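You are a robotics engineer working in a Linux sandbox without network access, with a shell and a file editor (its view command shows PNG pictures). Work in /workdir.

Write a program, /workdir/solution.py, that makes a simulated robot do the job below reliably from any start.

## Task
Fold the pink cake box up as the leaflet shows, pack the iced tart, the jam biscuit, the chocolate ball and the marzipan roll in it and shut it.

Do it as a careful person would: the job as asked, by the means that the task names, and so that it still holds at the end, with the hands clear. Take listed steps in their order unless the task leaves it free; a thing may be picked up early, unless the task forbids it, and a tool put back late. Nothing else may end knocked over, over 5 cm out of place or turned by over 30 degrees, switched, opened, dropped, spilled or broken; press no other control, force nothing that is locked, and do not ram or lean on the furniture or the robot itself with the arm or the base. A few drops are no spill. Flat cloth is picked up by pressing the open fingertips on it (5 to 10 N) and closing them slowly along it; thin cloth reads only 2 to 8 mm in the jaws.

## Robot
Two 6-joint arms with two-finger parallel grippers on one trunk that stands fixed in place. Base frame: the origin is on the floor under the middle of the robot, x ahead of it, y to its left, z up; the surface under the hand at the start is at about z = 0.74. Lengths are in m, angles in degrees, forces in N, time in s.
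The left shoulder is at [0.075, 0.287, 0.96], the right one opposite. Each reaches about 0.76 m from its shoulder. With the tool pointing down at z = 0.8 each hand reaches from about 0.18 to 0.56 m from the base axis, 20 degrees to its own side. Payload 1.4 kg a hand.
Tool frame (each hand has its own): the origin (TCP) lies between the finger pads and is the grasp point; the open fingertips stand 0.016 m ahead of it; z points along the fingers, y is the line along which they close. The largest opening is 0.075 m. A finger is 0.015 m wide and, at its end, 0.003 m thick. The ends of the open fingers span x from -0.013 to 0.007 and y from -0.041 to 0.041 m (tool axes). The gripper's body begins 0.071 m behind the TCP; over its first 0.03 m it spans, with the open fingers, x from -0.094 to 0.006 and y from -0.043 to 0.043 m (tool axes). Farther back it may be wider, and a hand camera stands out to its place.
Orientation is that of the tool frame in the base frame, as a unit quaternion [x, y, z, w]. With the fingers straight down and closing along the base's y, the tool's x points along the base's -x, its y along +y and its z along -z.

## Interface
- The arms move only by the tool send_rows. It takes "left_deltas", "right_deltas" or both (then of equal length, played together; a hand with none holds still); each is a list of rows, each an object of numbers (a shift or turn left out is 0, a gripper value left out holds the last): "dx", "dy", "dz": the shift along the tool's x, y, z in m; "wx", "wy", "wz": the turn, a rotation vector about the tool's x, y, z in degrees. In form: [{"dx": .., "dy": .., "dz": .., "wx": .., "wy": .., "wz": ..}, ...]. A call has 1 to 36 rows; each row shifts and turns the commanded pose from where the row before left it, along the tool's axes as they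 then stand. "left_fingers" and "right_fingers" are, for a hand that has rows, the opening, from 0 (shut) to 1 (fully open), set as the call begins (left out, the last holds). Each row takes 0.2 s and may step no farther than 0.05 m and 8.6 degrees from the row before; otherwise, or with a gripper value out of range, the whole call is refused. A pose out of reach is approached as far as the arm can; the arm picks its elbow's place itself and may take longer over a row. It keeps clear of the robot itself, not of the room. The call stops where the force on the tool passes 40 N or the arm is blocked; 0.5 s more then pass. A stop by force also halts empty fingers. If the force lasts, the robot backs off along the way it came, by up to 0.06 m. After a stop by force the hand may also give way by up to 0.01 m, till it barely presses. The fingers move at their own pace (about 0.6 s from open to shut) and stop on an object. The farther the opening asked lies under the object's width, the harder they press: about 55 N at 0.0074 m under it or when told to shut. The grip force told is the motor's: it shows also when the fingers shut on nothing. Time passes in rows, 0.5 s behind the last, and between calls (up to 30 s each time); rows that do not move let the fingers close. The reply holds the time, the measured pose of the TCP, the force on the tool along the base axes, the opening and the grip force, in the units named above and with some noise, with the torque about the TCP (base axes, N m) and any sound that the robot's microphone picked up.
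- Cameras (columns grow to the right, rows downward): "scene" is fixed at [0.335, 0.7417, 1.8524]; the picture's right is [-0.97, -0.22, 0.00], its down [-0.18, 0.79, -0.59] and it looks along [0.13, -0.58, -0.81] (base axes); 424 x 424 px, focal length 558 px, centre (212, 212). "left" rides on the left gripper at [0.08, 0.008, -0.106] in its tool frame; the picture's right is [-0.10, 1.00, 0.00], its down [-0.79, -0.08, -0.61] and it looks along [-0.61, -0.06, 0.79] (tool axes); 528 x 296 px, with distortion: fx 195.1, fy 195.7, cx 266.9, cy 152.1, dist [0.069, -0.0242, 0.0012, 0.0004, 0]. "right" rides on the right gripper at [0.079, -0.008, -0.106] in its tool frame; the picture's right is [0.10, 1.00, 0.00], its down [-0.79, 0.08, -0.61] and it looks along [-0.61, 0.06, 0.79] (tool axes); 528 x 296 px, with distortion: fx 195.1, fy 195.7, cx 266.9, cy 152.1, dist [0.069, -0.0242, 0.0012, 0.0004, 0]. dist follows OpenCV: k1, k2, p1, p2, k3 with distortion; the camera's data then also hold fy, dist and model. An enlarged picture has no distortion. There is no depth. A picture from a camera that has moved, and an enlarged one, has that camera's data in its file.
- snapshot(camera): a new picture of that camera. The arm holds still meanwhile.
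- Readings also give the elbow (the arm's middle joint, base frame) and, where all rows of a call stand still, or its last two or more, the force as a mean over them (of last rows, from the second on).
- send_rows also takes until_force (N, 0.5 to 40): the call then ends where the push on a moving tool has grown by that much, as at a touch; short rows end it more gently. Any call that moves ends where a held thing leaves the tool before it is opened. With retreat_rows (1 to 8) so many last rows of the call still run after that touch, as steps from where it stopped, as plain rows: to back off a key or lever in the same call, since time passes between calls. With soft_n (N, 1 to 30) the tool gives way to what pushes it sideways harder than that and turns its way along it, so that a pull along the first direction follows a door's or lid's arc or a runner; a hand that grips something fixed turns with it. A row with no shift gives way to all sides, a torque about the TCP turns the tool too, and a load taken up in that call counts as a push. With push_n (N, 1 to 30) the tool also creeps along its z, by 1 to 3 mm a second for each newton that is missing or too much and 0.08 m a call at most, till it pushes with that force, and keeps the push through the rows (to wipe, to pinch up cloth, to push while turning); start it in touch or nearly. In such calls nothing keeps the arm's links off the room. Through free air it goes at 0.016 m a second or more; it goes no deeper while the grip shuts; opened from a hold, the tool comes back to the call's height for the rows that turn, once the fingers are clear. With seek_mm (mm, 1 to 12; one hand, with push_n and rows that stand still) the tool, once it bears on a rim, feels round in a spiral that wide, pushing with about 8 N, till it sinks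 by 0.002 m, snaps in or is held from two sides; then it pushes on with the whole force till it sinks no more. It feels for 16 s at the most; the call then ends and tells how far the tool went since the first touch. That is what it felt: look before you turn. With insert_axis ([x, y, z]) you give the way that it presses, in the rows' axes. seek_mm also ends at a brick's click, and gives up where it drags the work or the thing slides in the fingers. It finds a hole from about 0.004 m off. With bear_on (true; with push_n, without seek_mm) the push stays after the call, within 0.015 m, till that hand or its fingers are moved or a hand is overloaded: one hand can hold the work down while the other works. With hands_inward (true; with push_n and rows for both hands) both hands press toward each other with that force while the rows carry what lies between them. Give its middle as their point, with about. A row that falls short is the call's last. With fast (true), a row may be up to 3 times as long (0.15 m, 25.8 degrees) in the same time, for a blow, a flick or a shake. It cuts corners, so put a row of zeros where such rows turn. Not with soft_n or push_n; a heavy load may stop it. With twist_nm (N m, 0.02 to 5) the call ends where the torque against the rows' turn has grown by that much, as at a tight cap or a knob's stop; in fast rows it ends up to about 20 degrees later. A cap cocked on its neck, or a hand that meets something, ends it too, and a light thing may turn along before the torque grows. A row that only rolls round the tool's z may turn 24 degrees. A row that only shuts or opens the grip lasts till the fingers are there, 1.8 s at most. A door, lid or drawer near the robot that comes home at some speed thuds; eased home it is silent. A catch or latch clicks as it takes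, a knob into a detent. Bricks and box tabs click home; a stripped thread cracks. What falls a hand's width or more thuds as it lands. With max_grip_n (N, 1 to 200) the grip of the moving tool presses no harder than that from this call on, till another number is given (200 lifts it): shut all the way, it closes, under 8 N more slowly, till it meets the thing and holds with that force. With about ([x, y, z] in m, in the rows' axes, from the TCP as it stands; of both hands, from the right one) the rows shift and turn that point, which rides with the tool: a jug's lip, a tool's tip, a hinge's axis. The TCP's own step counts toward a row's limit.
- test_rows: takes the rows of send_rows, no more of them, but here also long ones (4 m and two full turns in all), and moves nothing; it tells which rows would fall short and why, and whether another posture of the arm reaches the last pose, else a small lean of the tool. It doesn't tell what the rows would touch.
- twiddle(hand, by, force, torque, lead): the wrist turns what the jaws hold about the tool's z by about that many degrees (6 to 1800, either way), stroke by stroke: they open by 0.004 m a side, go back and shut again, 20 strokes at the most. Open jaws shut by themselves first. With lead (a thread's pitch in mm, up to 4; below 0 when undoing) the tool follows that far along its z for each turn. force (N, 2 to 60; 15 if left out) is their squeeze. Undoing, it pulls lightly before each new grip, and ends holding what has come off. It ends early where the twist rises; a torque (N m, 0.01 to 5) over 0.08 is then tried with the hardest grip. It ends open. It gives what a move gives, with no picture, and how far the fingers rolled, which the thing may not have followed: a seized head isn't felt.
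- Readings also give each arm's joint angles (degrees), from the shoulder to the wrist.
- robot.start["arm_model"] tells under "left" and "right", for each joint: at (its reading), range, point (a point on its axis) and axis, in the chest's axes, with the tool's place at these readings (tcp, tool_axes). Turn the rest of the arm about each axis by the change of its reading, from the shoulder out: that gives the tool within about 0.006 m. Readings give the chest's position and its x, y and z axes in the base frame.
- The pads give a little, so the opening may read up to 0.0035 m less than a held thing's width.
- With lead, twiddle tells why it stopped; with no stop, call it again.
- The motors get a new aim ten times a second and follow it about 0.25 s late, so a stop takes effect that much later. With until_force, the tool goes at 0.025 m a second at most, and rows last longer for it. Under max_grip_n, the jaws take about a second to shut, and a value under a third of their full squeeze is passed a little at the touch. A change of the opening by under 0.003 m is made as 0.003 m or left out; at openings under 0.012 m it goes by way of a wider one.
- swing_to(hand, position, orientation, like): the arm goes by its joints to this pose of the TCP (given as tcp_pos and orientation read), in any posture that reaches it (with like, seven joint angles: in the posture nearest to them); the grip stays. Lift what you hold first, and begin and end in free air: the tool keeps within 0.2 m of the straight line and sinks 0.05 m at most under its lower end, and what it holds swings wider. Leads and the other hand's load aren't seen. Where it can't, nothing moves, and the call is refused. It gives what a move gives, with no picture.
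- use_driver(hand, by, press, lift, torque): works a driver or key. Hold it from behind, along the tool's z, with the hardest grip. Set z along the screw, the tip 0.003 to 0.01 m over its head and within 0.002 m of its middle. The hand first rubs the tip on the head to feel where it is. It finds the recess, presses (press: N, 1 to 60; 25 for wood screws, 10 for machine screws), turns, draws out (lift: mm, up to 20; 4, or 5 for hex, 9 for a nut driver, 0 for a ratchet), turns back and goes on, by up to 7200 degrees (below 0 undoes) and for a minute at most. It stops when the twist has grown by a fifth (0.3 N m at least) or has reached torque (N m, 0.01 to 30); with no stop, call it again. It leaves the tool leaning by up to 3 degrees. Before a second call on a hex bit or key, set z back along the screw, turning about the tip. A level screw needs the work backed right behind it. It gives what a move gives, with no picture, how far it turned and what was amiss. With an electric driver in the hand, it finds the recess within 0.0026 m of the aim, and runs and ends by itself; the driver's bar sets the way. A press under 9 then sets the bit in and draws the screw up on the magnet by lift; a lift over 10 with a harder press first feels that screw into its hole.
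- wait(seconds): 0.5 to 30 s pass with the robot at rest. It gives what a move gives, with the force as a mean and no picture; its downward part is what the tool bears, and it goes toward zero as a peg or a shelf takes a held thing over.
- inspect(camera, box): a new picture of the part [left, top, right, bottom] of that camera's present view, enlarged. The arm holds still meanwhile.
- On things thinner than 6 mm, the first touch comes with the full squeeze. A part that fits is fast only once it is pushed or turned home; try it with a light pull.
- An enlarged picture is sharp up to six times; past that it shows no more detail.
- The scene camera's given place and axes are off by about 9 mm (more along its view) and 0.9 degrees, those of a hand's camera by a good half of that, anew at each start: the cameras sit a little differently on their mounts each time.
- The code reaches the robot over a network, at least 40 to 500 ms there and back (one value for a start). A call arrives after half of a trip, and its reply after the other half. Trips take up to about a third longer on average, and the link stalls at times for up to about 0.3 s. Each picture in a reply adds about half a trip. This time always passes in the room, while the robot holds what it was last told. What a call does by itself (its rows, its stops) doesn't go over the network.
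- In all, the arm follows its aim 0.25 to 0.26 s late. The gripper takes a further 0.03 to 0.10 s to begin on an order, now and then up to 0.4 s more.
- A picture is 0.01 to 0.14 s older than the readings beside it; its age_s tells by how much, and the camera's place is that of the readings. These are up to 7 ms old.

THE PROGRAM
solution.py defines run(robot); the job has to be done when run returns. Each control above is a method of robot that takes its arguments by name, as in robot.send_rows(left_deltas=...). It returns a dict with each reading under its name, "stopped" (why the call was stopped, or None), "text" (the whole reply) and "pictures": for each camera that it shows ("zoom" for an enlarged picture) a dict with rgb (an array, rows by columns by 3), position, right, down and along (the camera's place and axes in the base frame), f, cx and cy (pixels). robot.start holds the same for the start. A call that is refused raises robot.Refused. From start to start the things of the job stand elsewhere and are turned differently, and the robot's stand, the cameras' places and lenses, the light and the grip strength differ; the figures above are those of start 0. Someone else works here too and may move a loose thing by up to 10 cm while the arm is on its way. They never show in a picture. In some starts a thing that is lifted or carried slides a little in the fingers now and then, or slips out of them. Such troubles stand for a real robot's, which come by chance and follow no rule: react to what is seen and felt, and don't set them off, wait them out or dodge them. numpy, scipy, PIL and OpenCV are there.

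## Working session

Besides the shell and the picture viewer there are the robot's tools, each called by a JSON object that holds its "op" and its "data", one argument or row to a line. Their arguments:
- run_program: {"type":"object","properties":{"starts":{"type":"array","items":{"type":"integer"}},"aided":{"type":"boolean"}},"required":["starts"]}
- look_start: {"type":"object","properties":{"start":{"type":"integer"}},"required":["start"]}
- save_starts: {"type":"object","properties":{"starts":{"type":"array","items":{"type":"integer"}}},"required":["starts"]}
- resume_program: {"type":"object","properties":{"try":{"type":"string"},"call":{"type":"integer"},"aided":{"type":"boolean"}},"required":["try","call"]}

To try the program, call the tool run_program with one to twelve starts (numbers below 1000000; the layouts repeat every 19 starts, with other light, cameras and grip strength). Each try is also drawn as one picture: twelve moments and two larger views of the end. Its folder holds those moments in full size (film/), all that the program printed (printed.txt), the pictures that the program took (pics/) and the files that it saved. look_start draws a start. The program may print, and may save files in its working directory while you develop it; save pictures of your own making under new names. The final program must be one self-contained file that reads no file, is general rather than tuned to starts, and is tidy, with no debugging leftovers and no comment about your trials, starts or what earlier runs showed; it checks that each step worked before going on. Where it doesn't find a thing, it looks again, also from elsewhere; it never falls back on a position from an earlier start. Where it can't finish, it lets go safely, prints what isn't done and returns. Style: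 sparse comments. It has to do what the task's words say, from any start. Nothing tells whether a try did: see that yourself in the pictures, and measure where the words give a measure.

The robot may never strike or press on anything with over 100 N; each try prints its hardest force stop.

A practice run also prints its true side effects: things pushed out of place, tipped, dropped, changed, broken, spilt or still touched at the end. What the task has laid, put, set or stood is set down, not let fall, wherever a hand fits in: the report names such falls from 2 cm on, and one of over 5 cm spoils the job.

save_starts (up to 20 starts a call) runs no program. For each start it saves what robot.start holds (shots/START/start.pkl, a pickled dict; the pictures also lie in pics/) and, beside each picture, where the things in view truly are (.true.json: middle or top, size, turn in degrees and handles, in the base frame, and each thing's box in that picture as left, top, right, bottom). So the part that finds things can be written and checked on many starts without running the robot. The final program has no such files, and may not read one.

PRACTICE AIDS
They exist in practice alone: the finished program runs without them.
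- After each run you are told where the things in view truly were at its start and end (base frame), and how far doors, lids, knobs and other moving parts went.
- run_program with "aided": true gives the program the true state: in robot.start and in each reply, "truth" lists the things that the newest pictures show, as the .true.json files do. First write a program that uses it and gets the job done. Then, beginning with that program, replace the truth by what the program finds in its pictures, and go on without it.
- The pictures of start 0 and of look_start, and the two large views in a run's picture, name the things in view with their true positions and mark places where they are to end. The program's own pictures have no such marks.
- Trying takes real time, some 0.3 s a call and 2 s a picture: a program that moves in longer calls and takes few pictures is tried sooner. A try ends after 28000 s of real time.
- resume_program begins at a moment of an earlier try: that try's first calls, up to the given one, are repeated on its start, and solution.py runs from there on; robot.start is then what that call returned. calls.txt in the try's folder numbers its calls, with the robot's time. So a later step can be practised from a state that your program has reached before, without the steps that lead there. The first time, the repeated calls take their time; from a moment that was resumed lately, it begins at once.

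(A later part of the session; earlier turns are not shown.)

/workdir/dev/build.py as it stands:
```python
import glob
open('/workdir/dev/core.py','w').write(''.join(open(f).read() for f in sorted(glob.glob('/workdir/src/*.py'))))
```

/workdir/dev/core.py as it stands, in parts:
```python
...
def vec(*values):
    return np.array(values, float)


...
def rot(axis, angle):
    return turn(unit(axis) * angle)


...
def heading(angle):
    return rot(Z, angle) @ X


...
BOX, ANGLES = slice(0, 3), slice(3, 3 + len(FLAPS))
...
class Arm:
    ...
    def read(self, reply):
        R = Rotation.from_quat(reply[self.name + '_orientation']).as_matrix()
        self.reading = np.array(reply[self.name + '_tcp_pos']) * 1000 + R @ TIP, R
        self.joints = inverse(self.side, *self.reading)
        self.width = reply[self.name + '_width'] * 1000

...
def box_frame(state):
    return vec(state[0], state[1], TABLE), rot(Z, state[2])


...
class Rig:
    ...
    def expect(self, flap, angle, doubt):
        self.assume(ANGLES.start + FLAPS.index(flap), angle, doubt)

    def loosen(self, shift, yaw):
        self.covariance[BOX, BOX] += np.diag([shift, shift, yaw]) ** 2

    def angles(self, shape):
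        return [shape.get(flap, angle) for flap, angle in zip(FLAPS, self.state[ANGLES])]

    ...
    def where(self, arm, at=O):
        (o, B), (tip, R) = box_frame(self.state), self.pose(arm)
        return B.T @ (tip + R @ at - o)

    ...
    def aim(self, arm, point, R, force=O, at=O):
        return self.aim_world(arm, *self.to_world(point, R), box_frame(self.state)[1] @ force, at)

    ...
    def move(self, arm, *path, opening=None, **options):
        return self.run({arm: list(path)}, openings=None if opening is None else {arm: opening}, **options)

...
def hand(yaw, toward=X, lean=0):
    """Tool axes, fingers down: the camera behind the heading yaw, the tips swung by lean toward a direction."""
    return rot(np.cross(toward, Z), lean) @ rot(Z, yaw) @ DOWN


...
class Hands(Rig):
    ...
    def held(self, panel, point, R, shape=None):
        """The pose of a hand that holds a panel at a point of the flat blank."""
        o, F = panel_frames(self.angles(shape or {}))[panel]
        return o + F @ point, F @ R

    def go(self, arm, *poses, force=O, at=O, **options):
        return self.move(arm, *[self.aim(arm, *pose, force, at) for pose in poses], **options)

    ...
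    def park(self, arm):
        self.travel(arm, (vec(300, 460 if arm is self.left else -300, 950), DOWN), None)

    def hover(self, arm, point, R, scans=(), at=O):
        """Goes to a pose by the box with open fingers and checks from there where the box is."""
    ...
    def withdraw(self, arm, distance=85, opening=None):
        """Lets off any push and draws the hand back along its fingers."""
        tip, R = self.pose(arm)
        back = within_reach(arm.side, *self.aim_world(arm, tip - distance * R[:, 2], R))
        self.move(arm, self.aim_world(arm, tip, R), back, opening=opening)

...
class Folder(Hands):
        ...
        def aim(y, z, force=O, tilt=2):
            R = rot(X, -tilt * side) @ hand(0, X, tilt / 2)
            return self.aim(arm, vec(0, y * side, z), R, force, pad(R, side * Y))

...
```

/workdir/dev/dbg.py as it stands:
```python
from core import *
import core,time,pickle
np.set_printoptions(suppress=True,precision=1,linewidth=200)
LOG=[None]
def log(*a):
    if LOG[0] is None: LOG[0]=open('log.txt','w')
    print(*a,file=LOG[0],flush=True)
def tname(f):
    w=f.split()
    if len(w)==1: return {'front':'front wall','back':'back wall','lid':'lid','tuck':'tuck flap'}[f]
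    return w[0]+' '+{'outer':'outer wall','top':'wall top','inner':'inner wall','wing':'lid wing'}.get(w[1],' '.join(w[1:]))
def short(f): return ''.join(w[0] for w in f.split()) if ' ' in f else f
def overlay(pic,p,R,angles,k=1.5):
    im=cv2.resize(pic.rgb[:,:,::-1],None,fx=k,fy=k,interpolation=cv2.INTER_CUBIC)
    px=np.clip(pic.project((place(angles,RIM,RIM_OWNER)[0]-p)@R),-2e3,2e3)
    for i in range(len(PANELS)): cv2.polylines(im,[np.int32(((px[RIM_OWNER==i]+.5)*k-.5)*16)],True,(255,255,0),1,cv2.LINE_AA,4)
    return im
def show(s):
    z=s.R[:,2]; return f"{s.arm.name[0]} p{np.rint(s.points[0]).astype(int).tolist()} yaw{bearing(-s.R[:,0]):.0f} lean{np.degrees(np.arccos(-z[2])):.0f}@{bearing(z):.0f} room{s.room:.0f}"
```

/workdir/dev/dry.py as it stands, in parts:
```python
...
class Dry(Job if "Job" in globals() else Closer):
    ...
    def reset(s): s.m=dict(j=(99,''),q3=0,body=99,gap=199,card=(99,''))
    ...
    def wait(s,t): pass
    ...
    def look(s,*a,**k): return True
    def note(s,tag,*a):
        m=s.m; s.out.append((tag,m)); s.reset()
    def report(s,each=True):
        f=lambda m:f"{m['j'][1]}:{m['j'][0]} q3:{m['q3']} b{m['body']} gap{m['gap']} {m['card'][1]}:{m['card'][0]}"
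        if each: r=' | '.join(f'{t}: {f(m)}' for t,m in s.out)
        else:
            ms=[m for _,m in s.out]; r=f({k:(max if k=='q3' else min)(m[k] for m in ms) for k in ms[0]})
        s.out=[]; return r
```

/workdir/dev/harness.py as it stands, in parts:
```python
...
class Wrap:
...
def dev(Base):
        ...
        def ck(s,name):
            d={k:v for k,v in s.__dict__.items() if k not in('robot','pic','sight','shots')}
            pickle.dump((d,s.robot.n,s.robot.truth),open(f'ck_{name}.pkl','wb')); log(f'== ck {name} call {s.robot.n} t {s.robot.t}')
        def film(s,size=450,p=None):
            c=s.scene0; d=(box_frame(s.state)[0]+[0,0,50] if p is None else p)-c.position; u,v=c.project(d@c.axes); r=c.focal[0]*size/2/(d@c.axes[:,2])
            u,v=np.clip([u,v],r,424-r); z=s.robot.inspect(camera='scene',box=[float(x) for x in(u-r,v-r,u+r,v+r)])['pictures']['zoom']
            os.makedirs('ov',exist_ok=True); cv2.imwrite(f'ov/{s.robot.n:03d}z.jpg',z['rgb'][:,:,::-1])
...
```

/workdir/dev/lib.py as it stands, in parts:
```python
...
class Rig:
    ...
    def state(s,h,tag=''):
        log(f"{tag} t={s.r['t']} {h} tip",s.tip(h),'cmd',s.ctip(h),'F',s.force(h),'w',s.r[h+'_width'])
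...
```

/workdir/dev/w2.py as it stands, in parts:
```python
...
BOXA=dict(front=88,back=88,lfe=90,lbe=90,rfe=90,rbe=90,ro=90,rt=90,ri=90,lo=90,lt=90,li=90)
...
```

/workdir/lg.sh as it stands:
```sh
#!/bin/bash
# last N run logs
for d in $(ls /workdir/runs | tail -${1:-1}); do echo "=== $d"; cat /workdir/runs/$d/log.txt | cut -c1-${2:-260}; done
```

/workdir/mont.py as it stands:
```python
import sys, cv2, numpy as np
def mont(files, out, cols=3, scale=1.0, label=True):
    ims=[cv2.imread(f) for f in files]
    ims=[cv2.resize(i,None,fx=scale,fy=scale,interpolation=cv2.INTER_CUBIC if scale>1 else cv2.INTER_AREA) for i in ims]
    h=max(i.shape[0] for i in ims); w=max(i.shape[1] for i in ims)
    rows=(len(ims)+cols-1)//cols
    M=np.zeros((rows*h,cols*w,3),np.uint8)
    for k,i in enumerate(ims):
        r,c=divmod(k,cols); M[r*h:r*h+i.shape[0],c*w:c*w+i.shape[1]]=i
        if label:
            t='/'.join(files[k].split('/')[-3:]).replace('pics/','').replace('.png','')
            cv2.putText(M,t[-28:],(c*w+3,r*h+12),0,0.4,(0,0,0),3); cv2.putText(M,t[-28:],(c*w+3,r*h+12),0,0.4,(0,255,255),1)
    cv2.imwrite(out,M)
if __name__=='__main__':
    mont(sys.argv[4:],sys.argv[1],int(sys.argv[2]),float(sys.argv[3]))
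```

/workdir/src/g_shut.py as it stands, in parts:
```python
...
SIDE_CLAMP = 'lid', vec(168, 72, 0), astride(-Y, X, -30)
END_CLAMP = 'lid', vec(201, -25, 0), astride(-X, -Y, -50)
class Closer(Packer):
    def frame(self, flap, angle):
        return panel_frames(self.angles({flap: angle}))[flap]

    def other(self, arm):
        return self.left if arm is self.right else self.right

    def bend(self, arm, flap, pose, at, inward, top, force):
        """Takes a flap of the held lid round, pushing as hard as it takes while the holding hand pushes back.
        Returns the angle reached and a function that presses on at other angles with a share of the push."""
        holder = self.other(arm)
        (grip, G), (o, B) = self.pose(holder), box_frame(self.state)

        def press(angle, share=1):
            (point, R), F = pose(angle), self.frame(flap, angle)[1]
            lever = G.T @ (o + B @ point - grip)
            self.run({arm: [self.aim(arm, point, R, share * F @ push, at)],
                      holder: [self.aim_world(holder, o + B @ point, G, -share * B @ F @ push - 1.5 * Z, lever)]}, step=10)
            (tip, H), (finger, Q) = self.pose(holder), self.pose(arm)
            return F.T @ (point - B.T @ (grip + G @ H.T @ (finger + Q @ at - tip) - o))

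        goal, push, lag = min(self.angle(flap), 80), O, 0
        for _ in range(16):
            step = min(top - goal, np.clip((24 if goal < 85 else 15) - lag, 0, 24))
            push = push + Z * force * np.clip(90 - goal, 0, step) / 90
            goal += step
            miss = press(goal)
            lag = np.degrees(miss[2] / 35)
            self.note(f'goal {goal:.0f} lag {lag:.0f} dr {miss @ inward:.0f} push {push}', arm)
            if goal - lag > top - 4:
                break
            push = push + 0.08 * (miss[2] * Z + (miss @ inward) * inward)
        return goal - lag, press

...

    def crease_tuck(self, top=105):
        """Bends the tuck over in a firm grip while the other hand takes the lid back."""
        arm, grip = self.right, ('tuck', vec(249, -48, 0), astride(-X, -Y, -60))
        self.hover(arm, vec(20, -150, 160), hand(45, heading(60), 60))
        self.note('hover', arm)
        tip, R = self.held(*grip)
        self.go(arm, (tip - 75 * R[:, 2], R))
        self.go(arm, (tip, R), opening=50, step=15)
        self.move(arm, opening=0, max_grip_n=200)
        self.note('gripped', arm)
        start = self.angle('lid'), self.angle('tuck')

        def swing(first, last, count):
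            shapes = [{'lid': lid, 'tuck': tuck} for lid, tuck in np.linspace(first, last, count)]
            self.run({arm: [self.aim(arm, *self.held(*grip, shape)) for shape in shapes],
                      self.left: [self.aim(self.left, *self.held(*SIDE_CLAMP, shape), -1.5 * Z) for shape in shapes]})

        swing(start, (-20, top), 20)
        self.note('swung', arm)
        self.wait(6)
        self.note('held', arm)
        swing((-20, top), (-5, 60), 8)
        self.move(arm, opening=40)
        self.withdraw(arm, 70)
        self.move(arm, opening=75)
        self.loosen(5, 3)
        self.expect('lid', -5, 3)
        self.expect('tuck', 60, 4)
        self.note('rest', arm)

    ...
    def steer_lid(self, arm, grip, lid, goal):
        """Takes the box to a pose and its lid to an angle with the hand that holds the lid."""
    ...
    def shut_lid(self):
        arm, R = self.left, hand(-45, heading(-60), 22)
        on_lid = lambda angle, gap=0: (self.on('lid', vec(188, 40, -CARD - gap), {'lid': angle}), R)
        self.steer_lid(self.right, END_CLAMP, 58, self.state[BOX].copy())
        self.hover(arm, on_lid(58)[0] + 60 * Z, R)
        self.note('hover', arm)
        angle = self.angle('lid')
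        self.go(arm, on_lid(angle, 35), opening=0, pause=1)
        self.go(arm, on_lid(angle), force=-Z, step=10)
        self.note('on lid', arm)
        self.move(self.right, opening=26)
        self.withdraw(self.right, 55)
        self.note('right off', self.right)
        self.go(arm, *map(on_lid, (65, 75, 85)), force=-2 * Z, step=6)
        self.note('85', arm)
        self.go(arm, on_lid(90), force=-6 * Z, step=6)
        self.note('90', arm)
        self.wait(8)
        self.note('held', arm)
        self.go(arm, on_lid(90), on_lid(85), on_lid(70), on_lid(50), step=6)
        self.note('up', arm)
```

```bash
cd /workdir && ./lg.sh 1 | sed 's/ lt=[^ ]*//; s/ li=[^ ]*//; /goal/d' | cut -c1-200; ls runs/056_start0/ov | tr '\n' ' '
```

```text
=== 056_start0
392 648s hover l [115.4 158.5 104.5] f [ 0. -0. -0.] w75 | lid=-49(-49) lw=12(15) | [342 137  37]  [339 139  39]
395 652s clamped l [104.2  70.6  89.2] f [-1.   2.9  1.9] w1 | lid=-50(-49) | [343 138  37]  [339 139  39]
  look#398 r ok=True shift 12.5 q 183 [0.0, 0.05]
398 660s hover r [   6.9 -148.4  162.2] f [-0. -0.  0.] w75 | lid=-7(-3) | [352 142  12]  [346 146  13]
402 665s gripped r [ 73.5 -50.6 188.1] f [ 0.   0.3 -0.5] w1 | lid=-7(-3) tuck=3(1) | [352 142  12]  [346 146  13]
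404 670s swung r [ 79.  -55.  162.7] f [ 3.8  4.2 -0.8] w1 | lid=-22(-3) tuck=104(1) | [352 141  12]  [346 146  13]
406 677s held r [ 78.7 -54.4 162.8] f [ 3.4  3.9 -0.7] w1 | lid=-22(-3) tuck=104(1) | [352 141  12]  [346 146  13]
411 683s rest r [  24.5 -117.   202.8] f [ 5.   5.1 -4.1] w75 | lid=-7(-5) tuck=60(60) | [352 141  12]  [346 146  13]
413 687s hover r [  63.4 -155.1  136.9] f [-0. -0.  0.] w75 | lid=-7(-4) tuck=60(58) | [352 142  12]  [344 142  13]
416 690s behind r [  92.3 -109.4  118.2] f [ 1.3  1.3 -0.8] w0 | lid=-7(-4) tuck=60(58) | [352 142  12]  [344 142  13]
432 707s held r [ 47.9 -55.4 120.8] f [-0.3 -1.   1.3] w0 | lid=-7(-4) tuck=60(58) rw=155(-0) | [349 142  11]  [344 142  13]
  look#438 r ok=True shift 7.3 q 192 [0.0, 0.02]
438 713s rest r [  11.9 -140.1  147.7] f [-0. -0.  0.] w74 | lid=-8(-5) tuck=60(58) rw=91(96) | [349 142  11]  [340 142  12]
== ck rwing call 438 t 712.9
  look#441 r ok=True shift 8.3 q 102 [0.0, 0.02]
441 719s hover r [ 11.7 -19.1 219.3] f [-0. -0.  0.] w74 | lid=13(15) tuck=60(58) rw=91(96) | [348 140  11]  [343 135  11]
443 720s above r [ 21.  -24.  183.6] f [ 0.1 -0.5  0.3] w40 | lid=13(15) tuck=60(58) rw=91(96) | [348 140  11]  [343 135  11]
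445 722s down -10 r [ 25.  -25.6 167.9] f [-0.  -0.2 -0.7] w40 | lid=13(15) tuck=80(58) rw=91(96) | [348 140  11]  [343 135  11]
447 724s down 5 r [ 24.4 -26.4 148.9] f [ 0.4 -0.6 -1.1] w40 | lid=13(15) tuck=111(58) rw=91(96) | [348 140  11]  [343 135  11]
449 725s down 20 r [ 27.8 -26.8 134.8] f [ 0.9 -0.1 -1.5] w40 | lid=13(15) tuck=131(58) rw=91(96) | [348 140  11]  [343 135  11]
451 729s squeezed r [ 33.4 -26.8 134.6] f [-0.3 -0.8 -0.7] w5 | lid=14(15) tuck=172(58) rw=91(96) | [348 140  10]  [343 135  11]
453 730s clamped r [ 35.4 -26.8 135.7] f [0.7 0.4 0.2] w4 | lid=14(15) tuck=172(175) rw=91(96) | [348 140  10]  [343 135  11]
457 734s off l [ 27.9 153.3 149.6] f [-1.   2.2  1.3] w40 | lid=15(15) tuck=172(175) lw=10(0) rw=91(96) | [349 140  10]  [343 135  11]
== ck tuckheld call 458 t 735.8
  look#460 l ok=True shift 8.7 q 127 [0.0, 0.25]
460 738s hover l [ 67.2 143.6 152.4] f [-0.  0.  0.] w75 | lid=-2(0) tuck=172(175) lw=10(0) rw=91(96) | [350 142  10]  [346 142  11]
463 741s behind l [ 76.7 111.3 113.3] f [ 0.1 -0.6  0. ] w0 | lid=-2(0) tuck=172(175) lw=10(0) rw=91(96) | [350 142  10]  [346 142  11]
497 768s held l [ 43.3  62.8 111.2] f [ 3.7 -8.  -0.2] w0 | tuck=172(175) lw=125(0) rw=91(96) | [358 139   8]  [346 142  11]
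  look#503 l ok=True shift 7.0 q 218 [0.0, 0.2]
503 774s rest l [ 15.7 144.3 156.5] f [ 0. -0. -0.] w74 | tuck=172(175) lw=74(86) rw=91(96) | [357 142   8]  [352 142  11]
== ck lwing call 504 t 774.2
  look#507 l ok=False shift 1.0 q 164 [0.08, 0.08]
Traceback (most recent call last):
  File "/workdir/dev/harness.py", line 75, in run
    try: f(robot)
         ~^^^^^^^
  File "solution.py", line 11, in run
    g.shut_lid(); g.film(300)
    ~~~~~~~~~~^^
  File "/workdir/dev/core.py", line 1190, in shut_lid
    self.hover(arm, on_lid(58)[0] + 60 * Z, R)
    ~~~~~~~~~~^^^^^^^^^^^^^^^^^^^^^^^^^^^^^^^^
  File "/workdir/dev/core.py", line 710, in hover
    raise Failure('the box is lost from sight')
core.Failure: the box is lost from sight

392.jpg 398.jpg 413.jpg 438.jpg 441.jpg 454z.jpg 460.jpg 503.jpg 504z.jpg 507.jpg 
```

```bash
cd /workdir && python3 - <<'E'
p='src/g_shut.py'; s=open(p).read()
a=s.index("    def bend("); b=s.index("    def crease_tuck(")
s=s[:a]+'''    def bend_wing(self, arm, R, turning, top):
        """Takes a wing round with the shut fingers, pushing as hard as it takes while the hand that holds the lid
        pushes back. Returns the angle reached and a function that gives both hands' commands for other angles."""
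        wing, inward, holder = arm.name + ' wing', -arm.side * Y, self.other(arm)

        def pose(angle):
            (o, F), Q = self.frame(wing, angle), rot(Z, turning * angle / top) @ R
            along = F.T @ Q[:, 2]
            behind = 4 - 12 * min(0, along[2]) / max(along @ inward, 0.45)
            return o + F @ vec(180, 113 * arm.side, -behind), Q

        def commands(angle, share, grip):
            (point, Q), force = pose(angle), share * self.frame(wing, angle)[1] @ push
            return {arm: [self.aim(arm, point, Q, force)],
                    holder: [self.aim(holder, point, grip[1], -force - 1.5 * Z, grip[1].T @ (point - grip[0]))]}

        start = min(self.angle(wing), 80) - 14
        tip, Q = pose(start)
        self.hover(arm, tip - 60 * Q[:, 2], Q)
        self.note('hover', arm)
        tip, Q = pose(start)
        self.go(arm, (tip - 50 * Q[:, 2], Q), opening=0, pause=1)
        self.go(arm, (tip, Q), step=12)
        grip, goal, push, lag = self.in_box(holder), start + 14, O, 0
        for _ in range(14):
            step = min(top - goal, np.clip((24 if goal < 85 else 15) - lag, 0, 24))
            push = push + 2 * Z * np.clip(90 - goal, 0, step) / 90
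            goal += step
            self.run(commands(goal, 1, grip), step=10)
            origin, H = self.in_box(holder)
            finger = grip[0] + grip[1] @ H.T @ (self.where(arm) - origin)
            miss = self.frame(wing, goal)[1].T @ (pose(goal)[0] - finger)
            lag = np.degrees(miss[2] / 33)
            self.note(f'goal {goal:.0f} lag {lag:.0f} dr {miss @ inward:.0f} push {push}', arm)
            if goal - lag > top - 4 or push[2] > 5:
                break
            push = push + 0.08 * (miss[2] * Z + (miss @ inward) * inward)
        return goal - lag, commands

    def fold_right_wing(self, top=148):
        arm = self.right
        angle, commands = self.bend_wing(arm, hand(45, heading(60), 65), -30, top)
        self.wait(6)
        self.note('held', arm)
        grip = self.held(*SIDE_CLAMP)
        for back, share in ((top - 20, 0.4), (top - 45, 0.1), (65, 0)):
            self.run(commands(back, share, grip))
        self.withdraw(arm, 60)
        self.move(arm, opening=75)
        self.loosen(5, 3)
        self.expect('lid', self.angle('lid'), 3)
        self.expect('right wing', 0.634 * angle - 5, 4)
        self.look(arm)
        self.note('rest', arm)

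    def guide_left_wing(self):
        """Holds the wing in while the other hand lowers the lid, until the wall has taken it."""
        arm = self.left
        _, commands = self.bend_wing(arm, hand(90, heading(-75), 50), 0, 106)
        paths = {arm: [], self.right: []}
        for lid in np.linspace(self.angle('lid'), 54, 16):
            self.expect('lid', lid, 3)
            for each, command in commands(106, 1, self.held(*END_CLAMP)).items():
                paths[each] += command
        self.run(paths, pause=1)
        self.note('guided', arm)
        self.withdraw(arm, 50)
        self.expect('left wing', 87, 1)
        self.steer_lid(self.right, END_CLAMP, 60, self.state[BOX].copy())
        self.note('lowered', self.right)

'''+s[b:]
s=s.replace("""        self.steer_lid(self.right, END_CLAMP, 58, self.state[BOX].copy())
""","").replace("on_lid(58)[0]","on_lid(60)[0]")
s=s.replace("""    def other(self, arm):""","""    def in_box(self, arm):
        return self.where(arm), box_frame(self.state)[1].T @ self.pose(arm)[1]

    def other(self, arm):""")
open(p,'w').write(s)
E
python3 dev/build.py; cat > dev/d5.py <<'E'
from dry import *
from w2 import BOXA
P=vec(345,142,12)
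g=Dry(*P,lid=15,tuck=175,rw=90,**BOXA); L,R=g.left,g.right
g.park(L); g.skip=['tuck','lid','lw']; g.steer_lid(R,END_CLAMP,0,P); g.reset()
g.guide_left_wing(); g.out=[o for o in g.out if 'goal' not in o[0]]; print(g.report())
g.shut_lid(); print(g.report())
E
(cd dev && python3 d5.py | sed 's/ gap199//g; s/q3:[0-9]* //g'); cat > solution.py <<'E'
import sys; sys.path.insert(0,'/workdir/dev')
from harness import *
@guard
def run(robot):
    g=dev(Closer)(robot,'/workdir/runs/056_start0/ck_tuckheld.pkl'); L,R=g.left,g.right; g.errs=False
    g.guide_left_wing(); g.film(300); g.ck('guided')
    g.shut_lid(); g.film(300)
E
```

```text
hover: lJ4:15 b77 gap175 :99 | guided: lJ3:20 b39 gap101 lt:10 | lowered: lJ3:20 b31 gap101 lt:10
hover: lJ3:26 b33 gap38 lo:57 | on lid: lJ3:43 b92 gap30 lt:40 | right off: rJ3:24 b11 gap30 rw:17 | 85: lJ3:37 b38 gap41 lt:28 | 90: lJ3:35 b37 gap38 lt:26 | held: :99 b99 :99 | up: lJ3:36 b37 gap38 lt:26
```

{"op": "resume_program", "data": {
  "try": "056_start0",
  "call": 458,
  "aided": true
}}

```text
start 0: the program ran to its end; ended at 783 s after 35 calls; force stops 0; side effects: cakebox tart was dropped, not set down; cakebox cave was dropped, not set down; cakebox ball was dropped, not set down; iced tart was let fall 7 cm into its place; jam biscuit was let fall 8 cm into its place; chocolate ball was let fall 9 cm into its place; picture: runs/057_start0/film.png
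truly, at the start (base frame, m): pink cake box middle [0.407, 0.15, 0.741], turned -84.0 degrees; iced tart middle [0.486, -0.153, 0.756], turned -41.0 degrees; pink cake box inside top [0.411, 0.15, 0.742], turned -84.0 degrees; jam biscuit middle [0.558, -0.216, 0.756], turned -41.0 degrees; chocolate ball middle [0.407, -0.244, 0.759], turned -41.0 degrees; marzipan roll middle [0.48, -0.307, 0.756], turned -35.0 degrees; cake sheet middle [0.483, -0.23, 0.744], turned -41.0 degrees; pink cake box front wall middle [0.323, 0.141, 0.741], turned to 0.0 degrees (shut 90.0, open 0.0); pink cake box right front ear middle [0.337, 0.028, 0.741], turned to -0.0 degrees (shut 90.0, open 0.0); pink cake box left front ear middle [0.312, 0.254, 0.741], turned to -0.0 degrees (shut 90.0, open 0.0); pink cake box right inner wall middle [0.426, -0.022, 0.741], turned to 0.0 degrees (shut 90.0, open 0.0); pink cake box right outer wall middle [0.42, 0.034, 0.741], turned to -0.0 degrees (shut 90.0, open 0.0); pink cake box right wall top middle [0.423, 0.005, 0.741], turned to 0.0 degrees (shut 90.0, open 0.0); pink cake box left outer wall middle [0.394, 0.266, 0.741], turned to -0.0 degrees (shut 90.0, open 0.0); pink cake box left wall top middle [0.391, 0.294, 0.741], turned to 0.0 degrees (shut 90.0, open 0.0); pink cake box back wall middle [0.491, 0.159, 0.741], turned to -0.0 degrees (shut 90.0, open 0.0)
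truly, at the end (base frame, m): pink cake box left wall top middle [0.33, 0.225, 0.793], turned to 86.3 degrees (shut 90.0, open 0.0); pink cake box lid middle [0.349, 0.138, 0.791], turned to 90.9 degrees (shut 90.0, open 0.0); pink cake box right wall top middle [0.369, 0.052, 0.793], turned to 87.4 degrees (shut 90.0, open 0.0); pink cake box left lid wing middle [0.329, 0.218, 0.771], turned to 88.8 degrees (shut 90.0, open 0.0); pink cake box left inner wall middle [0.33, 0.222, 0.768], turned to 92.9 degrees (shut 90.0, open 0.0); pink cake box left outer wall middle [0.329, 0.227, 0.767], turned to 89.5 degrees (shut 90.0, open 0.0); pink cake box right inner wall middle [0.369, 0.054, 0.768], turned to 91.8 degrees (shut 90.0, open 0.0); pink cake box right outer wall middle [0.37, 0.049, 0.767], turned to 89.5 degrees (shut 90.0, open 0.0); pink cake box back wall middle [0.406, 0.151, 0.767], turned to 91.5 degrees (shut 90.0, open 0.0); pink cake box front wall middle [0.292, 0.125, 0.767], turned to 89.2 degrees (shut 90.0, open 0.0); pink cake box tuck flap middle [0.298, 0.126, 0.766], turned to 98.8 degrees (shut 90.0, open 0.0); cake sheet middle [0.483, -0.23, 0.744], turned -41.0 degrees
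truly, parts that move: pink cake box front wall turns from 90 (shut) to 0 (open) degrees: 0 at the start, 0 to 89.6 on the way, 89.2 at the end; pink cake box right front ear turns from 90 (shut) to 0 (open) degrees: -0 at the start, -0 to 89.5 on the way, 89.5 at the end; pink cake box left front ear turns from 90 (shut) to 0 (open) degrees: -0 at the start, -0 to 89.5 on the way, 89.5 at the end; pink cake box right inner wall turns from 90 (shut) to 0 (open) degrees: 0 at the start, 0 to 91.8 on the way, 91.8 at the end; pink cake box right outer wall turns from 90 (shut) to 0 (open) degrees: -0 at the start, -0 to 89.5 on the way, 89.5 at the end; pink cake box right wall top turns from 90 (shut) to 0 (open) degrees: 0 at the start, 0 to 87.6 on the way, 87.4 at the end; pink cake box left outer wall turns from 90 (shut) to 0 (open) degrees: -0 at the start, -0 to 89.5 on the way, 89.5 at the end; pink cake box left wall top turns from 90 (shut) to 0 (open) degrees: 0 at the start, 0 to 86.4 on the way, 86.3 at the end
```

```bash
cd /workdir && ./lg.sh 1 | sed 's/ li=[^ ]*//; /goal/s/ [rl] \[.*w[0-9]* | / /' | cut -c1-200; ls runs/057_start0/ov | tr '\n' ' '
```

```text
=== 057_start0
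  look#460 l ok=True shift 9.1 q 128 [0.0, 0.24]
460 738s hover l [ 66.6 143.2 157. ] f [-0.  0.  0.] w75 | lid=-2(0) tuck=172(175) lt=86(91) lw=10(0) rw=91(96) | [350 142  10]  [346 143  11]
464 742s goal 24 lag -7 dr -0 push [0.  0.  0.5] lid=-2(0) tuck=172(175) lt=86(91) lw=29(0) rw=91(96) | [350 142  10]  [346 143  11]
466 744s goal 48 lag -1 dr 1 push [0.  0.  0.8] lid=-2(0) tuck=172(175) lt=86(91) lw=44(0) rw=91(96) | [350 142  10]  [346 143  11]
468 745s goal 72 lag -2 dr -2 push [ 0.  -0.1  1.2] lid=-2(0) tuck=172(175) lt=86(91) lw=69(0) rw=91(96) | [350 142  10]  [346 143  11]
470 746s goal 96 lag -6 dr 0 push [0.  0.1 1.6] lid=-2(0) tuck=172(175) lt=86(91) lw=98(0) rw=91(96) | [351 142  10]  [346 143  11]
472 750s guided l [-16.5  77.1  69.6] f [ 0.8 -1.3  0.3] w0 | lid=54(54) tuck=172(175) lt=86(91) lw=120(0) rw=91(96) | [355 147  11]  [346 143  11]
475 754s lowered r [-19.5 -28.3  92.7] f [ 0.7 -0.1 -0.8] w4 | lid=60(60) tuck=172(175) lt=86(91) rw=91(96) | [355 147  12]  [346 143  11]
== ck guided call 476 t 754.1
  look#478 l ok=True shift 6.3 q 200 [0.0, 0.01]
478 759s hover l [-12.8  38.8 153.9] f [-0. -0.  0.] w74 | lid=60(63) tuck=172(175) lt=86(91) rw=91(96) | [355 147  11]  [354 146  13]
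481 762s on lid l [-6.2 42.4 91.5] f [ 0.2 -0.6 -1.9] w0 | lid=60(63) tuck=172(175) lt=86(91) rw=91(96) | [355 147  12]  [354 146  13]
484 765s right off r [-61.2 -71.7 110.3] f [ 1.9  0.7 -0.9] w26 | lid=58(63) tuck=104(175) lt=86(91) rw=91(96) | [350 138  13]  [354 146  13]
486 768s 85 l [-16.8  42.8  60.4] f [ 0.  -0.  -0.9] w0 | lid=84(63) tuck=101(175) lt=86(91) rw=91(96) | [350 138  13]  [354 146  13]
488 769s 90 l [-18.6  44.2  52.1] f [-0.4  0.2 -3.2] w0 | lid=91(63) tuck=99(175) lt=86(91) | [350 138  13]  [354 146  13]
490 778s held l [-18.6  44.3  52. ] f [-0.4  0.3 -3.1] w0 | lid=91(63) tuck=99(175) lt=86(91) | [350 138  13]  [354 146  13]
492 782s up l [  2.8  41.1 104.7] f [ 0.2  0.1 -0.1] w0 | lid=91(63) lt=86(91) rw=91(96) | [350 138  13]  [354 146  13]
460.jpg 476z.jpg 478.jpg 493z.jpg 
```

```bash
cd /workdir/runs/057_start0 && python3 /workdir/mont.py /workdir/tmp/m.jpg 3 0.8 ov/476z.jpg ov/493z.jpg ov/478.jpg; cp -r /workdir/src /workdir/bak/src_057
```

```text
(no output)
```

View /workdir/tmp/m.jpg

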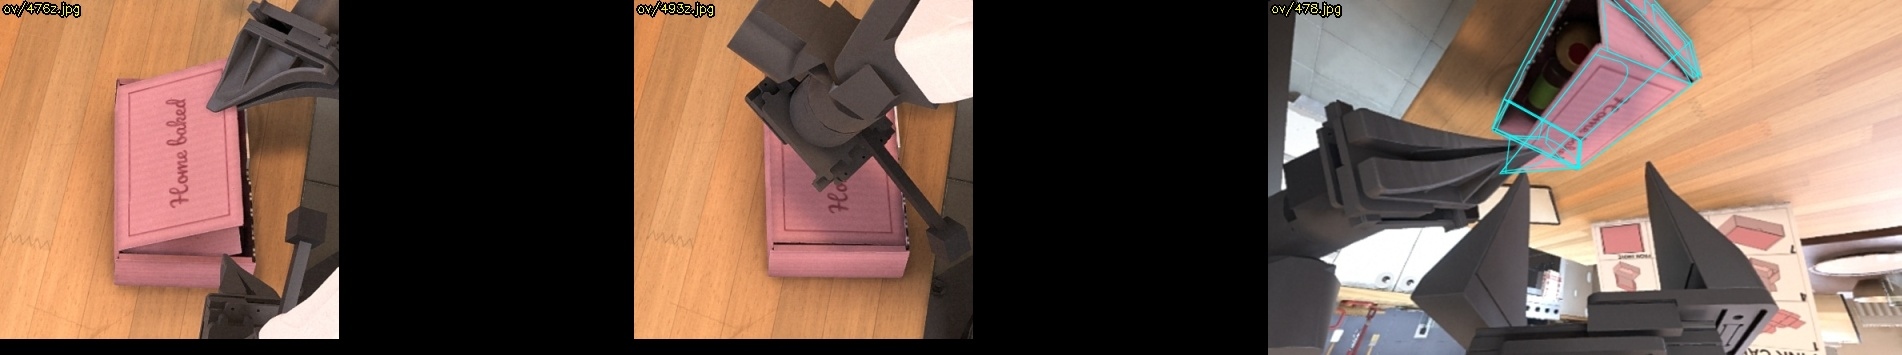

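```bash
cd /workdir/runs && for r in 026 033 034 038 039 040 045 046 047; do echo "--- $r"; tail -n +5 ${r}_start0/solution.py | cut -c1-260; done; echo; cat ../dev/t11.py; cat ../dev/p1.py | head -14
```

```text
--- 026
    g=dev(Folder)(robot); L,R=g.left,g.right; g.far=660
    t=g.robot.truth['pink cake box']
    for i,v in enumerate((t['centre'][0]*1000,t['centre'][1]*1000,t['yaw']+90)): g.assume(i,v,(8,8,2)[i])
    g.park(R); g.park(L)
    if g.state[0]<365: g.drag(vec(378,g.state[1]))
    for k in range(3):
        g.pinch(L,'front',vec(-110.5,30,0),-X,Y,32)
        if g.angle('front')>20: break
    g.ck('pinched')
    P,A=vec(-58.5-29,30,0),astride(X,Y)
    g.take_hold(L,'front',P,A,55)
    H=lambda a:g.held('front',P,A,{'front':a})
    g.go(L,*map(H,(60,70,80,90)),force=-8*Z,step=10); g.expect('front',90,3); g.note('up',L)
    g.carry(L,(g.where(L)+3*Z,H(90)[1]),vec(400,170,80)); g.note('carried',L); g.film()
    g.go(L,*map(H,range(90,146,5)),force=-10*Z,step=10); g.note('over',L); g.film()
    g.wait(8); g.note('held',L)
    g.go(L,*map(H,range(140,89,-10)),force=-4*Z); g.note('back',L)
    g.move(L,opening=75); g.rise(L,90); g.expect('front',86,8); g.look(L,[('front',40,120)]); g.note('done',L); g.ck('front')
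--- 033
    g=dev(Folder)(robot,'/workdir/runs/032_start0/ck_ears.pkl'); L,R=g.left,g.right
    g.expect('left front ear',86,2); g.expect('left back ear',86,2)
    s=1; arm=L
    Rl=rot(X,-15*s)@hand(0,X,5); at=pad(Rl,s*Y)+lower_corner(Rl)*0
    P=lambda v,z,u=-12:vec(u,s*v,z)
    g.hover(arm,P(200,70),Rl,at=at)
    g.go(arm,(P(206,14),Rl),at=at,step=15); g.look(arm); g.note('near',arm,at)
    g.move(arm,g.aim(arm,P(205,1),Rl,-3*Z,at),g.aim(arm,P(197,1),Rl,-3*Z-3*s*Y,at),step=5); g.note('edge',arm,at)
    g.move(arm,g.aim(arm,P(196,14),Rl,-2.5*s*Y+1*Z,at),step=4); g.note('lift',arm,at)
    R2=hand(0,X,20)
    g.move(arm,*[g.aim(arm,P(v,z),r,-1.5*s*Y,at) for v,z,r in((180,28,Rl),(150,50,Rl))],step=8); g.note('mid',arm,at)
    g.move(arm,*[g.aim(arm,P(v,z),r,-1.5*s*Y,at) for v,z,r in((120,66,R2),(85,72,R2),(62,66,R2))],step=8); g.note('over',arm,at); g.film(300)
    g.wait(3)
    g.go(arm,(P(100,80),R2),(P(150,115),R2),(P(200,130),R2),at=at); g.note('rest',arm,at); g.film(300)
    g.ck('lifted')
--- 034
    g=dev(Folder)(robot,'/workdir/runs/032_start0/ck_ears.pkl'); L,R=g.left,g.right
    g.expect('left front ear',86,2); g.expect('left back ear',86,2)
    s=1; arm=L
    for lean,push in((8,6),(20,6),(0,8)):
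        Rl=rot(X,-lean*s)@hand(0); at=pad(Rl,s*Y)
        P=lambda v,z,u=14:vec(u,s*v,z)
        g.hover(arm,P(200,70),Rl,at=at)
        g.go(arm,(P(203,14),Rl),at=at,step=15); g.look(arm)
        g.move(arm,g.aim(arm,P(203,0),Rl,-10*Z,at),step=5); g.note('down',arm,at); g.zoom(arm,at)
        g.move(arm,g.aim(arm,P(197,0),Rl,-10*Z-push*s*Y,at),g.aim(arm,P(197,0),Rl,-4*Z-push*s*Y,at),step=3); g.note('edge',arm,at); g.zoom(arm,at)
        g.move(arm,g.aim(arm,P(197,5),Rl,-push*s*Y+1*Z,at),step=2); g.note('lift',arm,at); g.zoom(arm,at)
        g.move(arm,g.aim(arm,P(190,20),Rl,-2.5*s*Y+1*Z,at),step=4); g.note('lift',arm,at)
        g.go(arm,(P(215,20),Rl),at=at)
--- 038
    g=dev(Folder)(robot,'/workdir/runs/037_start0/ck_raised.pkl'); L,R=g.left,g.right
    s=1; arm=L
    def F(v,z,tilt,w=48,u=-10):
        Rr=rot(X,-s*tilt)@hand(0,X,15)
        return vec(u,s*v,z)-Rr@pad(Rr,-s*Y,w),Rr
    C=lambda a,d=41:(94+d*np.cos(np.radians(a)),52+d*np.sin(np.radians(a)))
    g.go(arm,F(165,115,15),F(160,76,30),opening=48); g.note('behind',arm)
    g.go(arm,F(140,77,30),F(110,89,35),F(*C(115),40),step=8); g.note('in',arm)
    g.go(arm,F(*C(135),42),F(*C(155),34),step=5); g.note('155',arm); g.zoom(arm,r=110)
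    g.go(arm,F(*C(180),22),step=5); g.note('180',arm); g.zoom(arm,r=110)
    for a,w,t in((200,45,14),(220,37,8),(240,25,3),(260,12,0),(266,0,0)):
        g.go(arm,F(*C(a,38),t,max(w,8)),opening=w,step=5,max_grip_n=30,pause=1); g.note(f'fork{w}',arm); g.zoom(arm,r=110)
        if np.linalg.norm(g.push(arm))>16: break
    g.move(arm,opening=40,max_grip_n=200); g.withdraw(arm,80); g.note('end',arm); g.ck('rolled')
--- 039
    g=dev(Folder)(robot,'/workdir/runs/032_start0/ck_ears.pkl'); L,R=g.left,g.right
    g.expect('left front ear',86,2); g.expect('left back ear',86,2); g.expect('back',70,5)
    g.withdraw(R); g.park(R)
    g.pin(L,vec(0,50,0),hand(-75,heading(-90),35)); g.note('pin',L)
    g.sweep_ear(R,'right front ear',150); g.expect('right front ear',86,2); g.sweep_ear(R,'right back ear',150); g.expect('right back ear',86,2); g.ck('ears')
    g.lift_edge(R); g.ck('lifted')
    g.withdraw(L); g.hold_ear(L); g.ck('held')
    g.roll_side(R); g.film(300); g.ck('rolled')
--- 040
    g=dev(Folder)(robot); rng=np.random.default_rng(1); D=[]
    g.park(g.right); g.park(g.left)
    for k in range(70):
        paths={}
        for a in g.arms:
            if k%5==0:
                while True:
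                    p=vec(rng.uniform(300,520),a.side*rng.uniform(170,380),rng.uniform(830,900)); R=hand(rng.uniform(-50,50),heading(rng.uniform(-120,120)),rng.uniform(0,30))
                    q=inverse(a.side,p,R)
                    if joint_margin(q)>16 and q[2]>50 and q[2]<145: break
            else:
                p,R=a.command; p=p+rng.normal(size=3)*rng.choice([3,10,15]); p[2]=max(p[2],825); p,R=within_reach(a.side,p,turn(rng.normal(size=3)*rng.choice([0,3]))@R)
            paths[a]=[(p,R)]
        before=[(inverse(a.side,*a.command),a.joints) for a in g.arms]
        ok=g.run(paths,step=40 if k%5==0 else 6)
        if ok: D+=[(a.side,k,*b,inverse(a.side,*a.command),a.joints) for a,b in zip(g.arms,before)]
    pickle.dump(D,open('fr.pkl','wb'))
--- 045
    g=dev(Folder)(robot,'/workdir/runs/043_start0/ck_240.pkl'); L,R=g.left,g.right; arm=R
    P=lambda z,v=84:(vec(-5,-v,z),hand(0,X,15))
    g.snapshot(L)
    g.go(arm,P(17,82),opening=18,step=4,pause=1); g.note('down',arm)
    g.move(arm,opening=0,max_grip_n=15,pause=3); g.note('sq15',arm); g.peek(L,vec(-10,-86,10),40)
    g.move(arm,opening=0,max_grip_n=6,pause=3); g.note('sq6',arm)
    for z,f in((14,6),(11,10),(8,14),(6,16)):
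        g.go(arm,P(z),force=-f*Z,step=5,pause=2); g.note(f'press{f}',arm)
    g.peek(L,vec(-10,-86,10),40)
    g.go(arm,(g.where(arm),P(0)[1]),step=5); g.move(arm,opening=30,max_grip_n=200); g.note('30',arm); g.peek(L,vec(-10,-86,10),40)
--- 046
    g=dev(Folder)(robot,'/workdir/runs/041_start0/ck_held.pkl'); L,R=g.left,g.right
    g.loosen(5,3); g.hover(R,vec(-5,-150,105),hand(0,X,15)); g.note('look',R)
    g.roll_side(R); log(g.lock_side(R)); g.ck('right')
    g.withdraw(L,opening=34); g.loosen(3,2)
    g.lift_edge(L); g.raise_side(L); g.ck('raised'); g.roll_side(L); log(g.lock_side(L)); g.note('both',L); g.ck('both'); g.film()
--- 047
    g=dev(Folder)(robot,'/workdir/runs/046_start0/ck_raised.pkl'); L,R=g.left,g.right
    g.verbose=False; g.roll_side(L); g.verbose=True; log(g.lock_side(L))
    g.go(L,(g.where(L),hand(0,X,15))); g.move(L,opening=30); g.withdraw(L); g.move(L,opening=75)
    g.expect('left wing',15,12); g.expect('right wing',0,8); g.expect('lid',-41,8); g.expect('tuck',0,4); g.loosen(3,2)
    g.hover(L,vec(20,110,170),hand(0,X,30)); g.note('both',L); g.ck('both')

from dbg import *
for s in (0,7,17):
    t,am,D=pickle.load(open(f'../runs/017_start{s}/data.pkl','rb'))
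    class Fake:
        start=pickle.load(open(f'../shots/{s}/start.pkl','rb'))
        def snapshot(s,camera): return {'pictures':{camera:s.c}}
    f=Fake(); g=Rig(f); g.state[:3]=t['centre'][0]*1000+8,t['centre'][1]*1000-5,t['yaw']+92; g.covariance[BOX,BOX]=np.diag([20,20,5])**2
    out=[]
    for d in D:
        a=g.left if d['h']=='left' else g.right; a.read(d['r']); f.c=d['c']; t0=time.time()
        pic=g.snapshot(a); p0=g.where(a); ok=g.register(a,pic); out.append(f"{np.linalg.norm(g.where(a)-p0):.1f}{'' if ok else '!'}")
    print(s,' '.join(out),time.time()-t0); print('  ',g.state[:3]-[t['centre'][0]*1000,t['centre'][1]*1000,t['yaw']+90],g.state[g.left.offsets],g.state[g.left.mount_errors],g.state[g.right.offsets],g.state[g.right.mount_errors],g.left.calibrations,g.right.calibrations)
from w2 import *
import json,glob
def truth(i):
    T={}
    for f in glob.glob(f'/workdir/shots/{i}/pics/*.true.json'):
        d=json.load(open(f)); d=d if isinstance(d,list) else d.get('things',d)
        for t in d: T[t['name']]=t
    return T
def m(p,h,lean):
    R=hand(h,heading(h),lean); out=[]
    for z in(748,830):
        q=inverse(-1,vec(*p[:2],z),R); b=arm_balls(-1,q); mm=np.minimum(q-JOINT_RANGE[:,0],JOINT_RANGE[:,1]-q)
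        out.append((min(mm.min(),np.min(b[3:,0]-BALL_RADII[3:]-np.where(b[3:,2]-BALL_RADII[3:]<905,168,125))/2),h,lean,int(mm.argmin())+1))
    return min(out)
```

```bash
cd /workdir/runs && for r in 026 028 032; do cat ${r}_start0/log.txt | sed 's/ e \[[^]]*\]//' | cut -c1-190 | head -24; done | head -60
```

```text
9 19s squeezed l [-79.7  28.8  -0. ] f [  0.7   0.2 -23.7] w67 |  | [405 150   6]  [403 147   6]
11 21s tilted l [-37.8  26.5  -3.7] f [ -2.5  -0.4 -22.5] w46 | front=15(0) | [405 149   6]  [403 147   6]
13 24s held l [-21.   22.6 -13.6] f [ -2.7  -1.  -19.7] w0 | front=15(0) | [401 147   6]  [403 147   6]
  look#16 l ok=True shift 7.4 q 102 [0.0, 0.03]
16 26s rest l [-40.8  27.3  36.4] f [0.8 0.2 1.5] w74 | front=15(18) | [402 147   6]  [397 146   6]
23 40s squeezed l [-76.9  28.8  -1.4] f [  0.5   0.1 -22.6] w68 | front=15(18) | [399 147   6]  [396 147   6]
25 42s tilted l [-39.3  27.1  -3.7] f [ -2.   -0.3 -21.8] w54 | front=51(18) | [407 146   6]  [396 147   6]
27 45s held l [-38.9  27.6  -1.3] f [ -2.4  -0.1 -23.3] w49 | front=26(18) | [410 147   6]  [396 147   6]
  # 29 ['left hand out of reach, approached as far as the arm can: row 1 (row 1: joint 4 at its end (1 is at the shoulder); short by 0.007 m and 0.0 degrees)']
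  look#30 l ok=True shift 8.3 q 59 [0.0, 0.08]
30 47s rest l [-65.   48.3  69.8] f [ 0.  -0.1  0.3] w75 | front=26(11) | [411 147   6]  [399 141   7]
  look#32 l ok=True shift 6.7 q 110 [0.0, 0.01]
37 61s squeezed l [-74.7  27.7  -1.8] f [  0.5   0.3 -22. ] w66 | front=26(29) | [408 147   6]  [402 145   7]
39 62s tilted l [-34.7  27.5  -3.5] f [ -2.1  -0.5 -20.9] w54 | front=75(29) | [408 147   6]  [402 145   7]
41 66s held l [-23.9  24.9 -14. ] f [ -1.9  -0.8 -17.5] w6 | front=118(29) | [410 146   5]  [402 145   7]
44 68s rest l [-43.3  26.9  41.5] f [0.4 0.3 1.4] w75 | front=60(14) | [412 147   5]  [403 145   6]
== ck pinched call 44 t 68.0
49 75s around l [-74.2  31.   26.4] f [-0.3  0.2 -0.9] w66 | front=60(13) | [412 147   5]  [401 146   6]
51 76s gripped l [-73.5  30.1  26.2] f [-0.8  0.1 -0.1] w1 | front=53(13) | [414 147   5]  [401 146   6]
53 79s up l [-58.2  29.4  30.5] f [-0.4 -0.1 -7.9] w1 | front=88(90) | [412 147   5]  [401 146   6]
55 86s carried l [-57.8  28.8  36.5] f [-0.3  0.5 -0.7] w1 | front=88(90) | [411 173  79] tilt2 [400 170  80]
58 90s over l [-30.9  30.3  16.1] f [-1.2  0.1 -9.6] w2 | front=144(90) lfe=-5(0) rfe=-4(-0) | [409 176  81]  [400 170  80]
61 99s held l [-30.9  30.3  15.9] f [-1.2  0.  -9.6] w2 | front=144(90) lfe=-7(0) rfe=-7(-0) | [409 176  81]  [400 170  80]
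63 102s back l [-57.6  29.7  31.3] f [ 0.2  0.3 -3.7] w1 | front=90(90) | [409 175  80]  [400 170  80]
  # 72 ['stopped in row 1 (left hand): the force on the tool passed its limit at 40 N (the readings are from after the stop); the commanded pose is now the measured one']
74 117s tilted l [181.4  57.7  -1.2] f [  0.4   2.4 -22.6] w66 | lw=1(13) | [409 174  80]  [399 170  80]
77 120s rest l [182.   59.1  36.8] f [-0.6 -0.5  1.8] w75 | lw=1(7) | [409 174  80]  [400 170  80]
  # 83 ['stopped in row 1 (left hand): the force on the tool passed its limit at 40 N (the readings are from after the stop); the commanded pose is now the measured one']
85 129s tilted l [184.6  56.5  -1.5] f [  0.5   2.4 -21.7] w71 | lw=1(7) | [409 172  80]  [400 169  80]
88 132s rest l [185.   56.9  35.2] f [-0.5 -0.5  2.7] w74 | lw=1(4) | [409 172  80]  [401 168  80]
96 146s tilted l [186.2  53.5  -3.6] f [  0.9   2.6 -21.8] w61 | lw=47(12) | [409 172  80]  [401 167  80]
99 148s rest l [186.9  59.4  36. ] f [-0.5 -0.5  2.8] w75 | lw=21(29) | [409 172  79]  [400 168  79]
  look#101 r ok=True shift 8.8 q 189 [0.0, 0.02]
106 160s pin r [-11.9 -41.2  -2.6] f [  1.6  -0.3 -18.8] w0 | front=85(84) lw=21(29) | [409 171  79]  [404 175  81]
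== ck pin call 106 t 160.0
111 168s under l [182.7 107.8   1.3] f [-2.4 -4.4 -2.9] w44 | front=85(84) lw=24(26) | [409 172  79]  [404 175  81]
113 169s gripped 22 1.00 l [178.5  92.5  17.3] f [0.2 2.8 2.3] w1 | front=85(84) back=4(0) lid=-5(0) lw=52(54) | [409 172  79]  [404 175  81]
  want [162.1  93.6  59.1] dR [-0.8 -1.1  0.2]
115 172s b30 l [166.6  89.   55.6] f [-1.4  4.4  8.9] w1 | front=85(84) back=29(0) lid=-18(0) lw=59(54) | [409 172  79]  [404 175  81]
  want [135.   93.6  89.6] dR [-0.  -0.8  1.2]
117 175s b60 l [138.4  92.2  84.8] f [-4.7  5.8 11.6] w1 | front=85(84) back=55(0) lid=-31(0) lw=60(54) | [408 170  81]  [404 175  81]
  want [ 98.7  93.6 106.1] dR [-0.2  0.3  1.3]
120 177s b90 l [ 98.   92.7 102.8] f [-7.1  4.8  7.2] w1 | front=85(84) back=89(0) lid=-54(0) lw=60(54) | [407 169  81]  [404 175  81]
  want [ 60.6  93.6 106.3] dR [-0.7  1.6  0.7]
122 180s b120 l [54.6 92.3 99.3] f [-7.6  7.4  6.9] w1 | front=85(84) back=128(0) lid=-82(0) lw=59(54) | [407 169  81]  [404 175  81]
  want [33.1 93.6 95.1] dR [-0.7  0.4  0.5]
124 182s b145 l [30.6 92.7 92. ] f [-5.7  2.2 -4.8] w1 | front=85(84) back=148(0) lid=-90(0) lbe=-21(-0) lw=59(54) rbe=-21(-0) | [407 169  81]  [404 175  81]
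127 191s held l [29.8 92.8 90.4] f [-6.   3.2 -3.2] w1 | front=85(84) back=150(0) lid=-92(0) lbe=-28(-0) lw=59(54) rbe=-28(-0) | [407 169  81]  [404 175  81]
111 168s under l [168.2 105.    1.4] f [-2.4 -3.8 -3. ] w44 | front=85(84) lw=27(25) | [409 172  79]  [404 175  80]
113 169s gripped 22 1.00 l [162.1  91.9  17. ] f [0.7 3.8 3. ] w1 | front=85(84) back=5(0) lid=-5(0) lw=52(54) | [409 172  79]  [404 175  80]
115 173s half l [124.   93.   68.3] f [-3.5  3.9  9.4] w1 | front=85(84) back=61(0) lid=-53(0) lw=66(54) | [407 169  81]  [404 175  80]
117 178s over l [17.  90.5 80.2] f [-4.2  1.8 -2.9] w1 | front=85(84) back=146(0) lid=-83(0) lbe=-17(0) lw=64(54) rbe=-17(-0) | [407 169  81]  [404 175  80]
119 191s held l [16.7 90.4 79.8] f [-4.2  1.9 -2.9] w1 | front=85(84) back=147(0) lid=-83(0) lbe=-22(0) lw=64(54) rbe=-22(-0) | [407 169  81]  [404 175  80]
121 194s back l [78.8 91.  99.4] f [-2.6  3.3  4.8] w1 | front=85(84) back=88(0) lid=-40(0) lbe=-10(0) lw=64(54) rbe=-10(-0) | [407 169  81]  [404 175  80]
  look#125 l ok=True shift 7.2 q 147 [0.0, 0.01]
125 198s done l [ 67.1 109.3 126.3] f [-2.2  4.5  8.2] w75 | front=85(84) back=79(79) lid=-40(-41) lbe=-10(-8) lw=36(36) rbe=-10(-9) | [407 169  81]  [405 172  82]
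136 221s moved l [-62.7  -3.3  99.7] f [-0.8 -0.8  2.4] w75 | front=86(84) back=76(78) lid=-42(-40) rbe=-10(-9) | [360 229   2]  [360 235   3]
== ck posed call 136 t 221.1
144 236s pin r [ 15.4 -56.9  -2.3] f [  0.5   0.7 -12.1] w0 | front=86(84) back=75(77) lid=-42(-40) rbe=-10(-10) | [360 229   2]  [359 232   3]
== ck pin call 144 t 236.4
```

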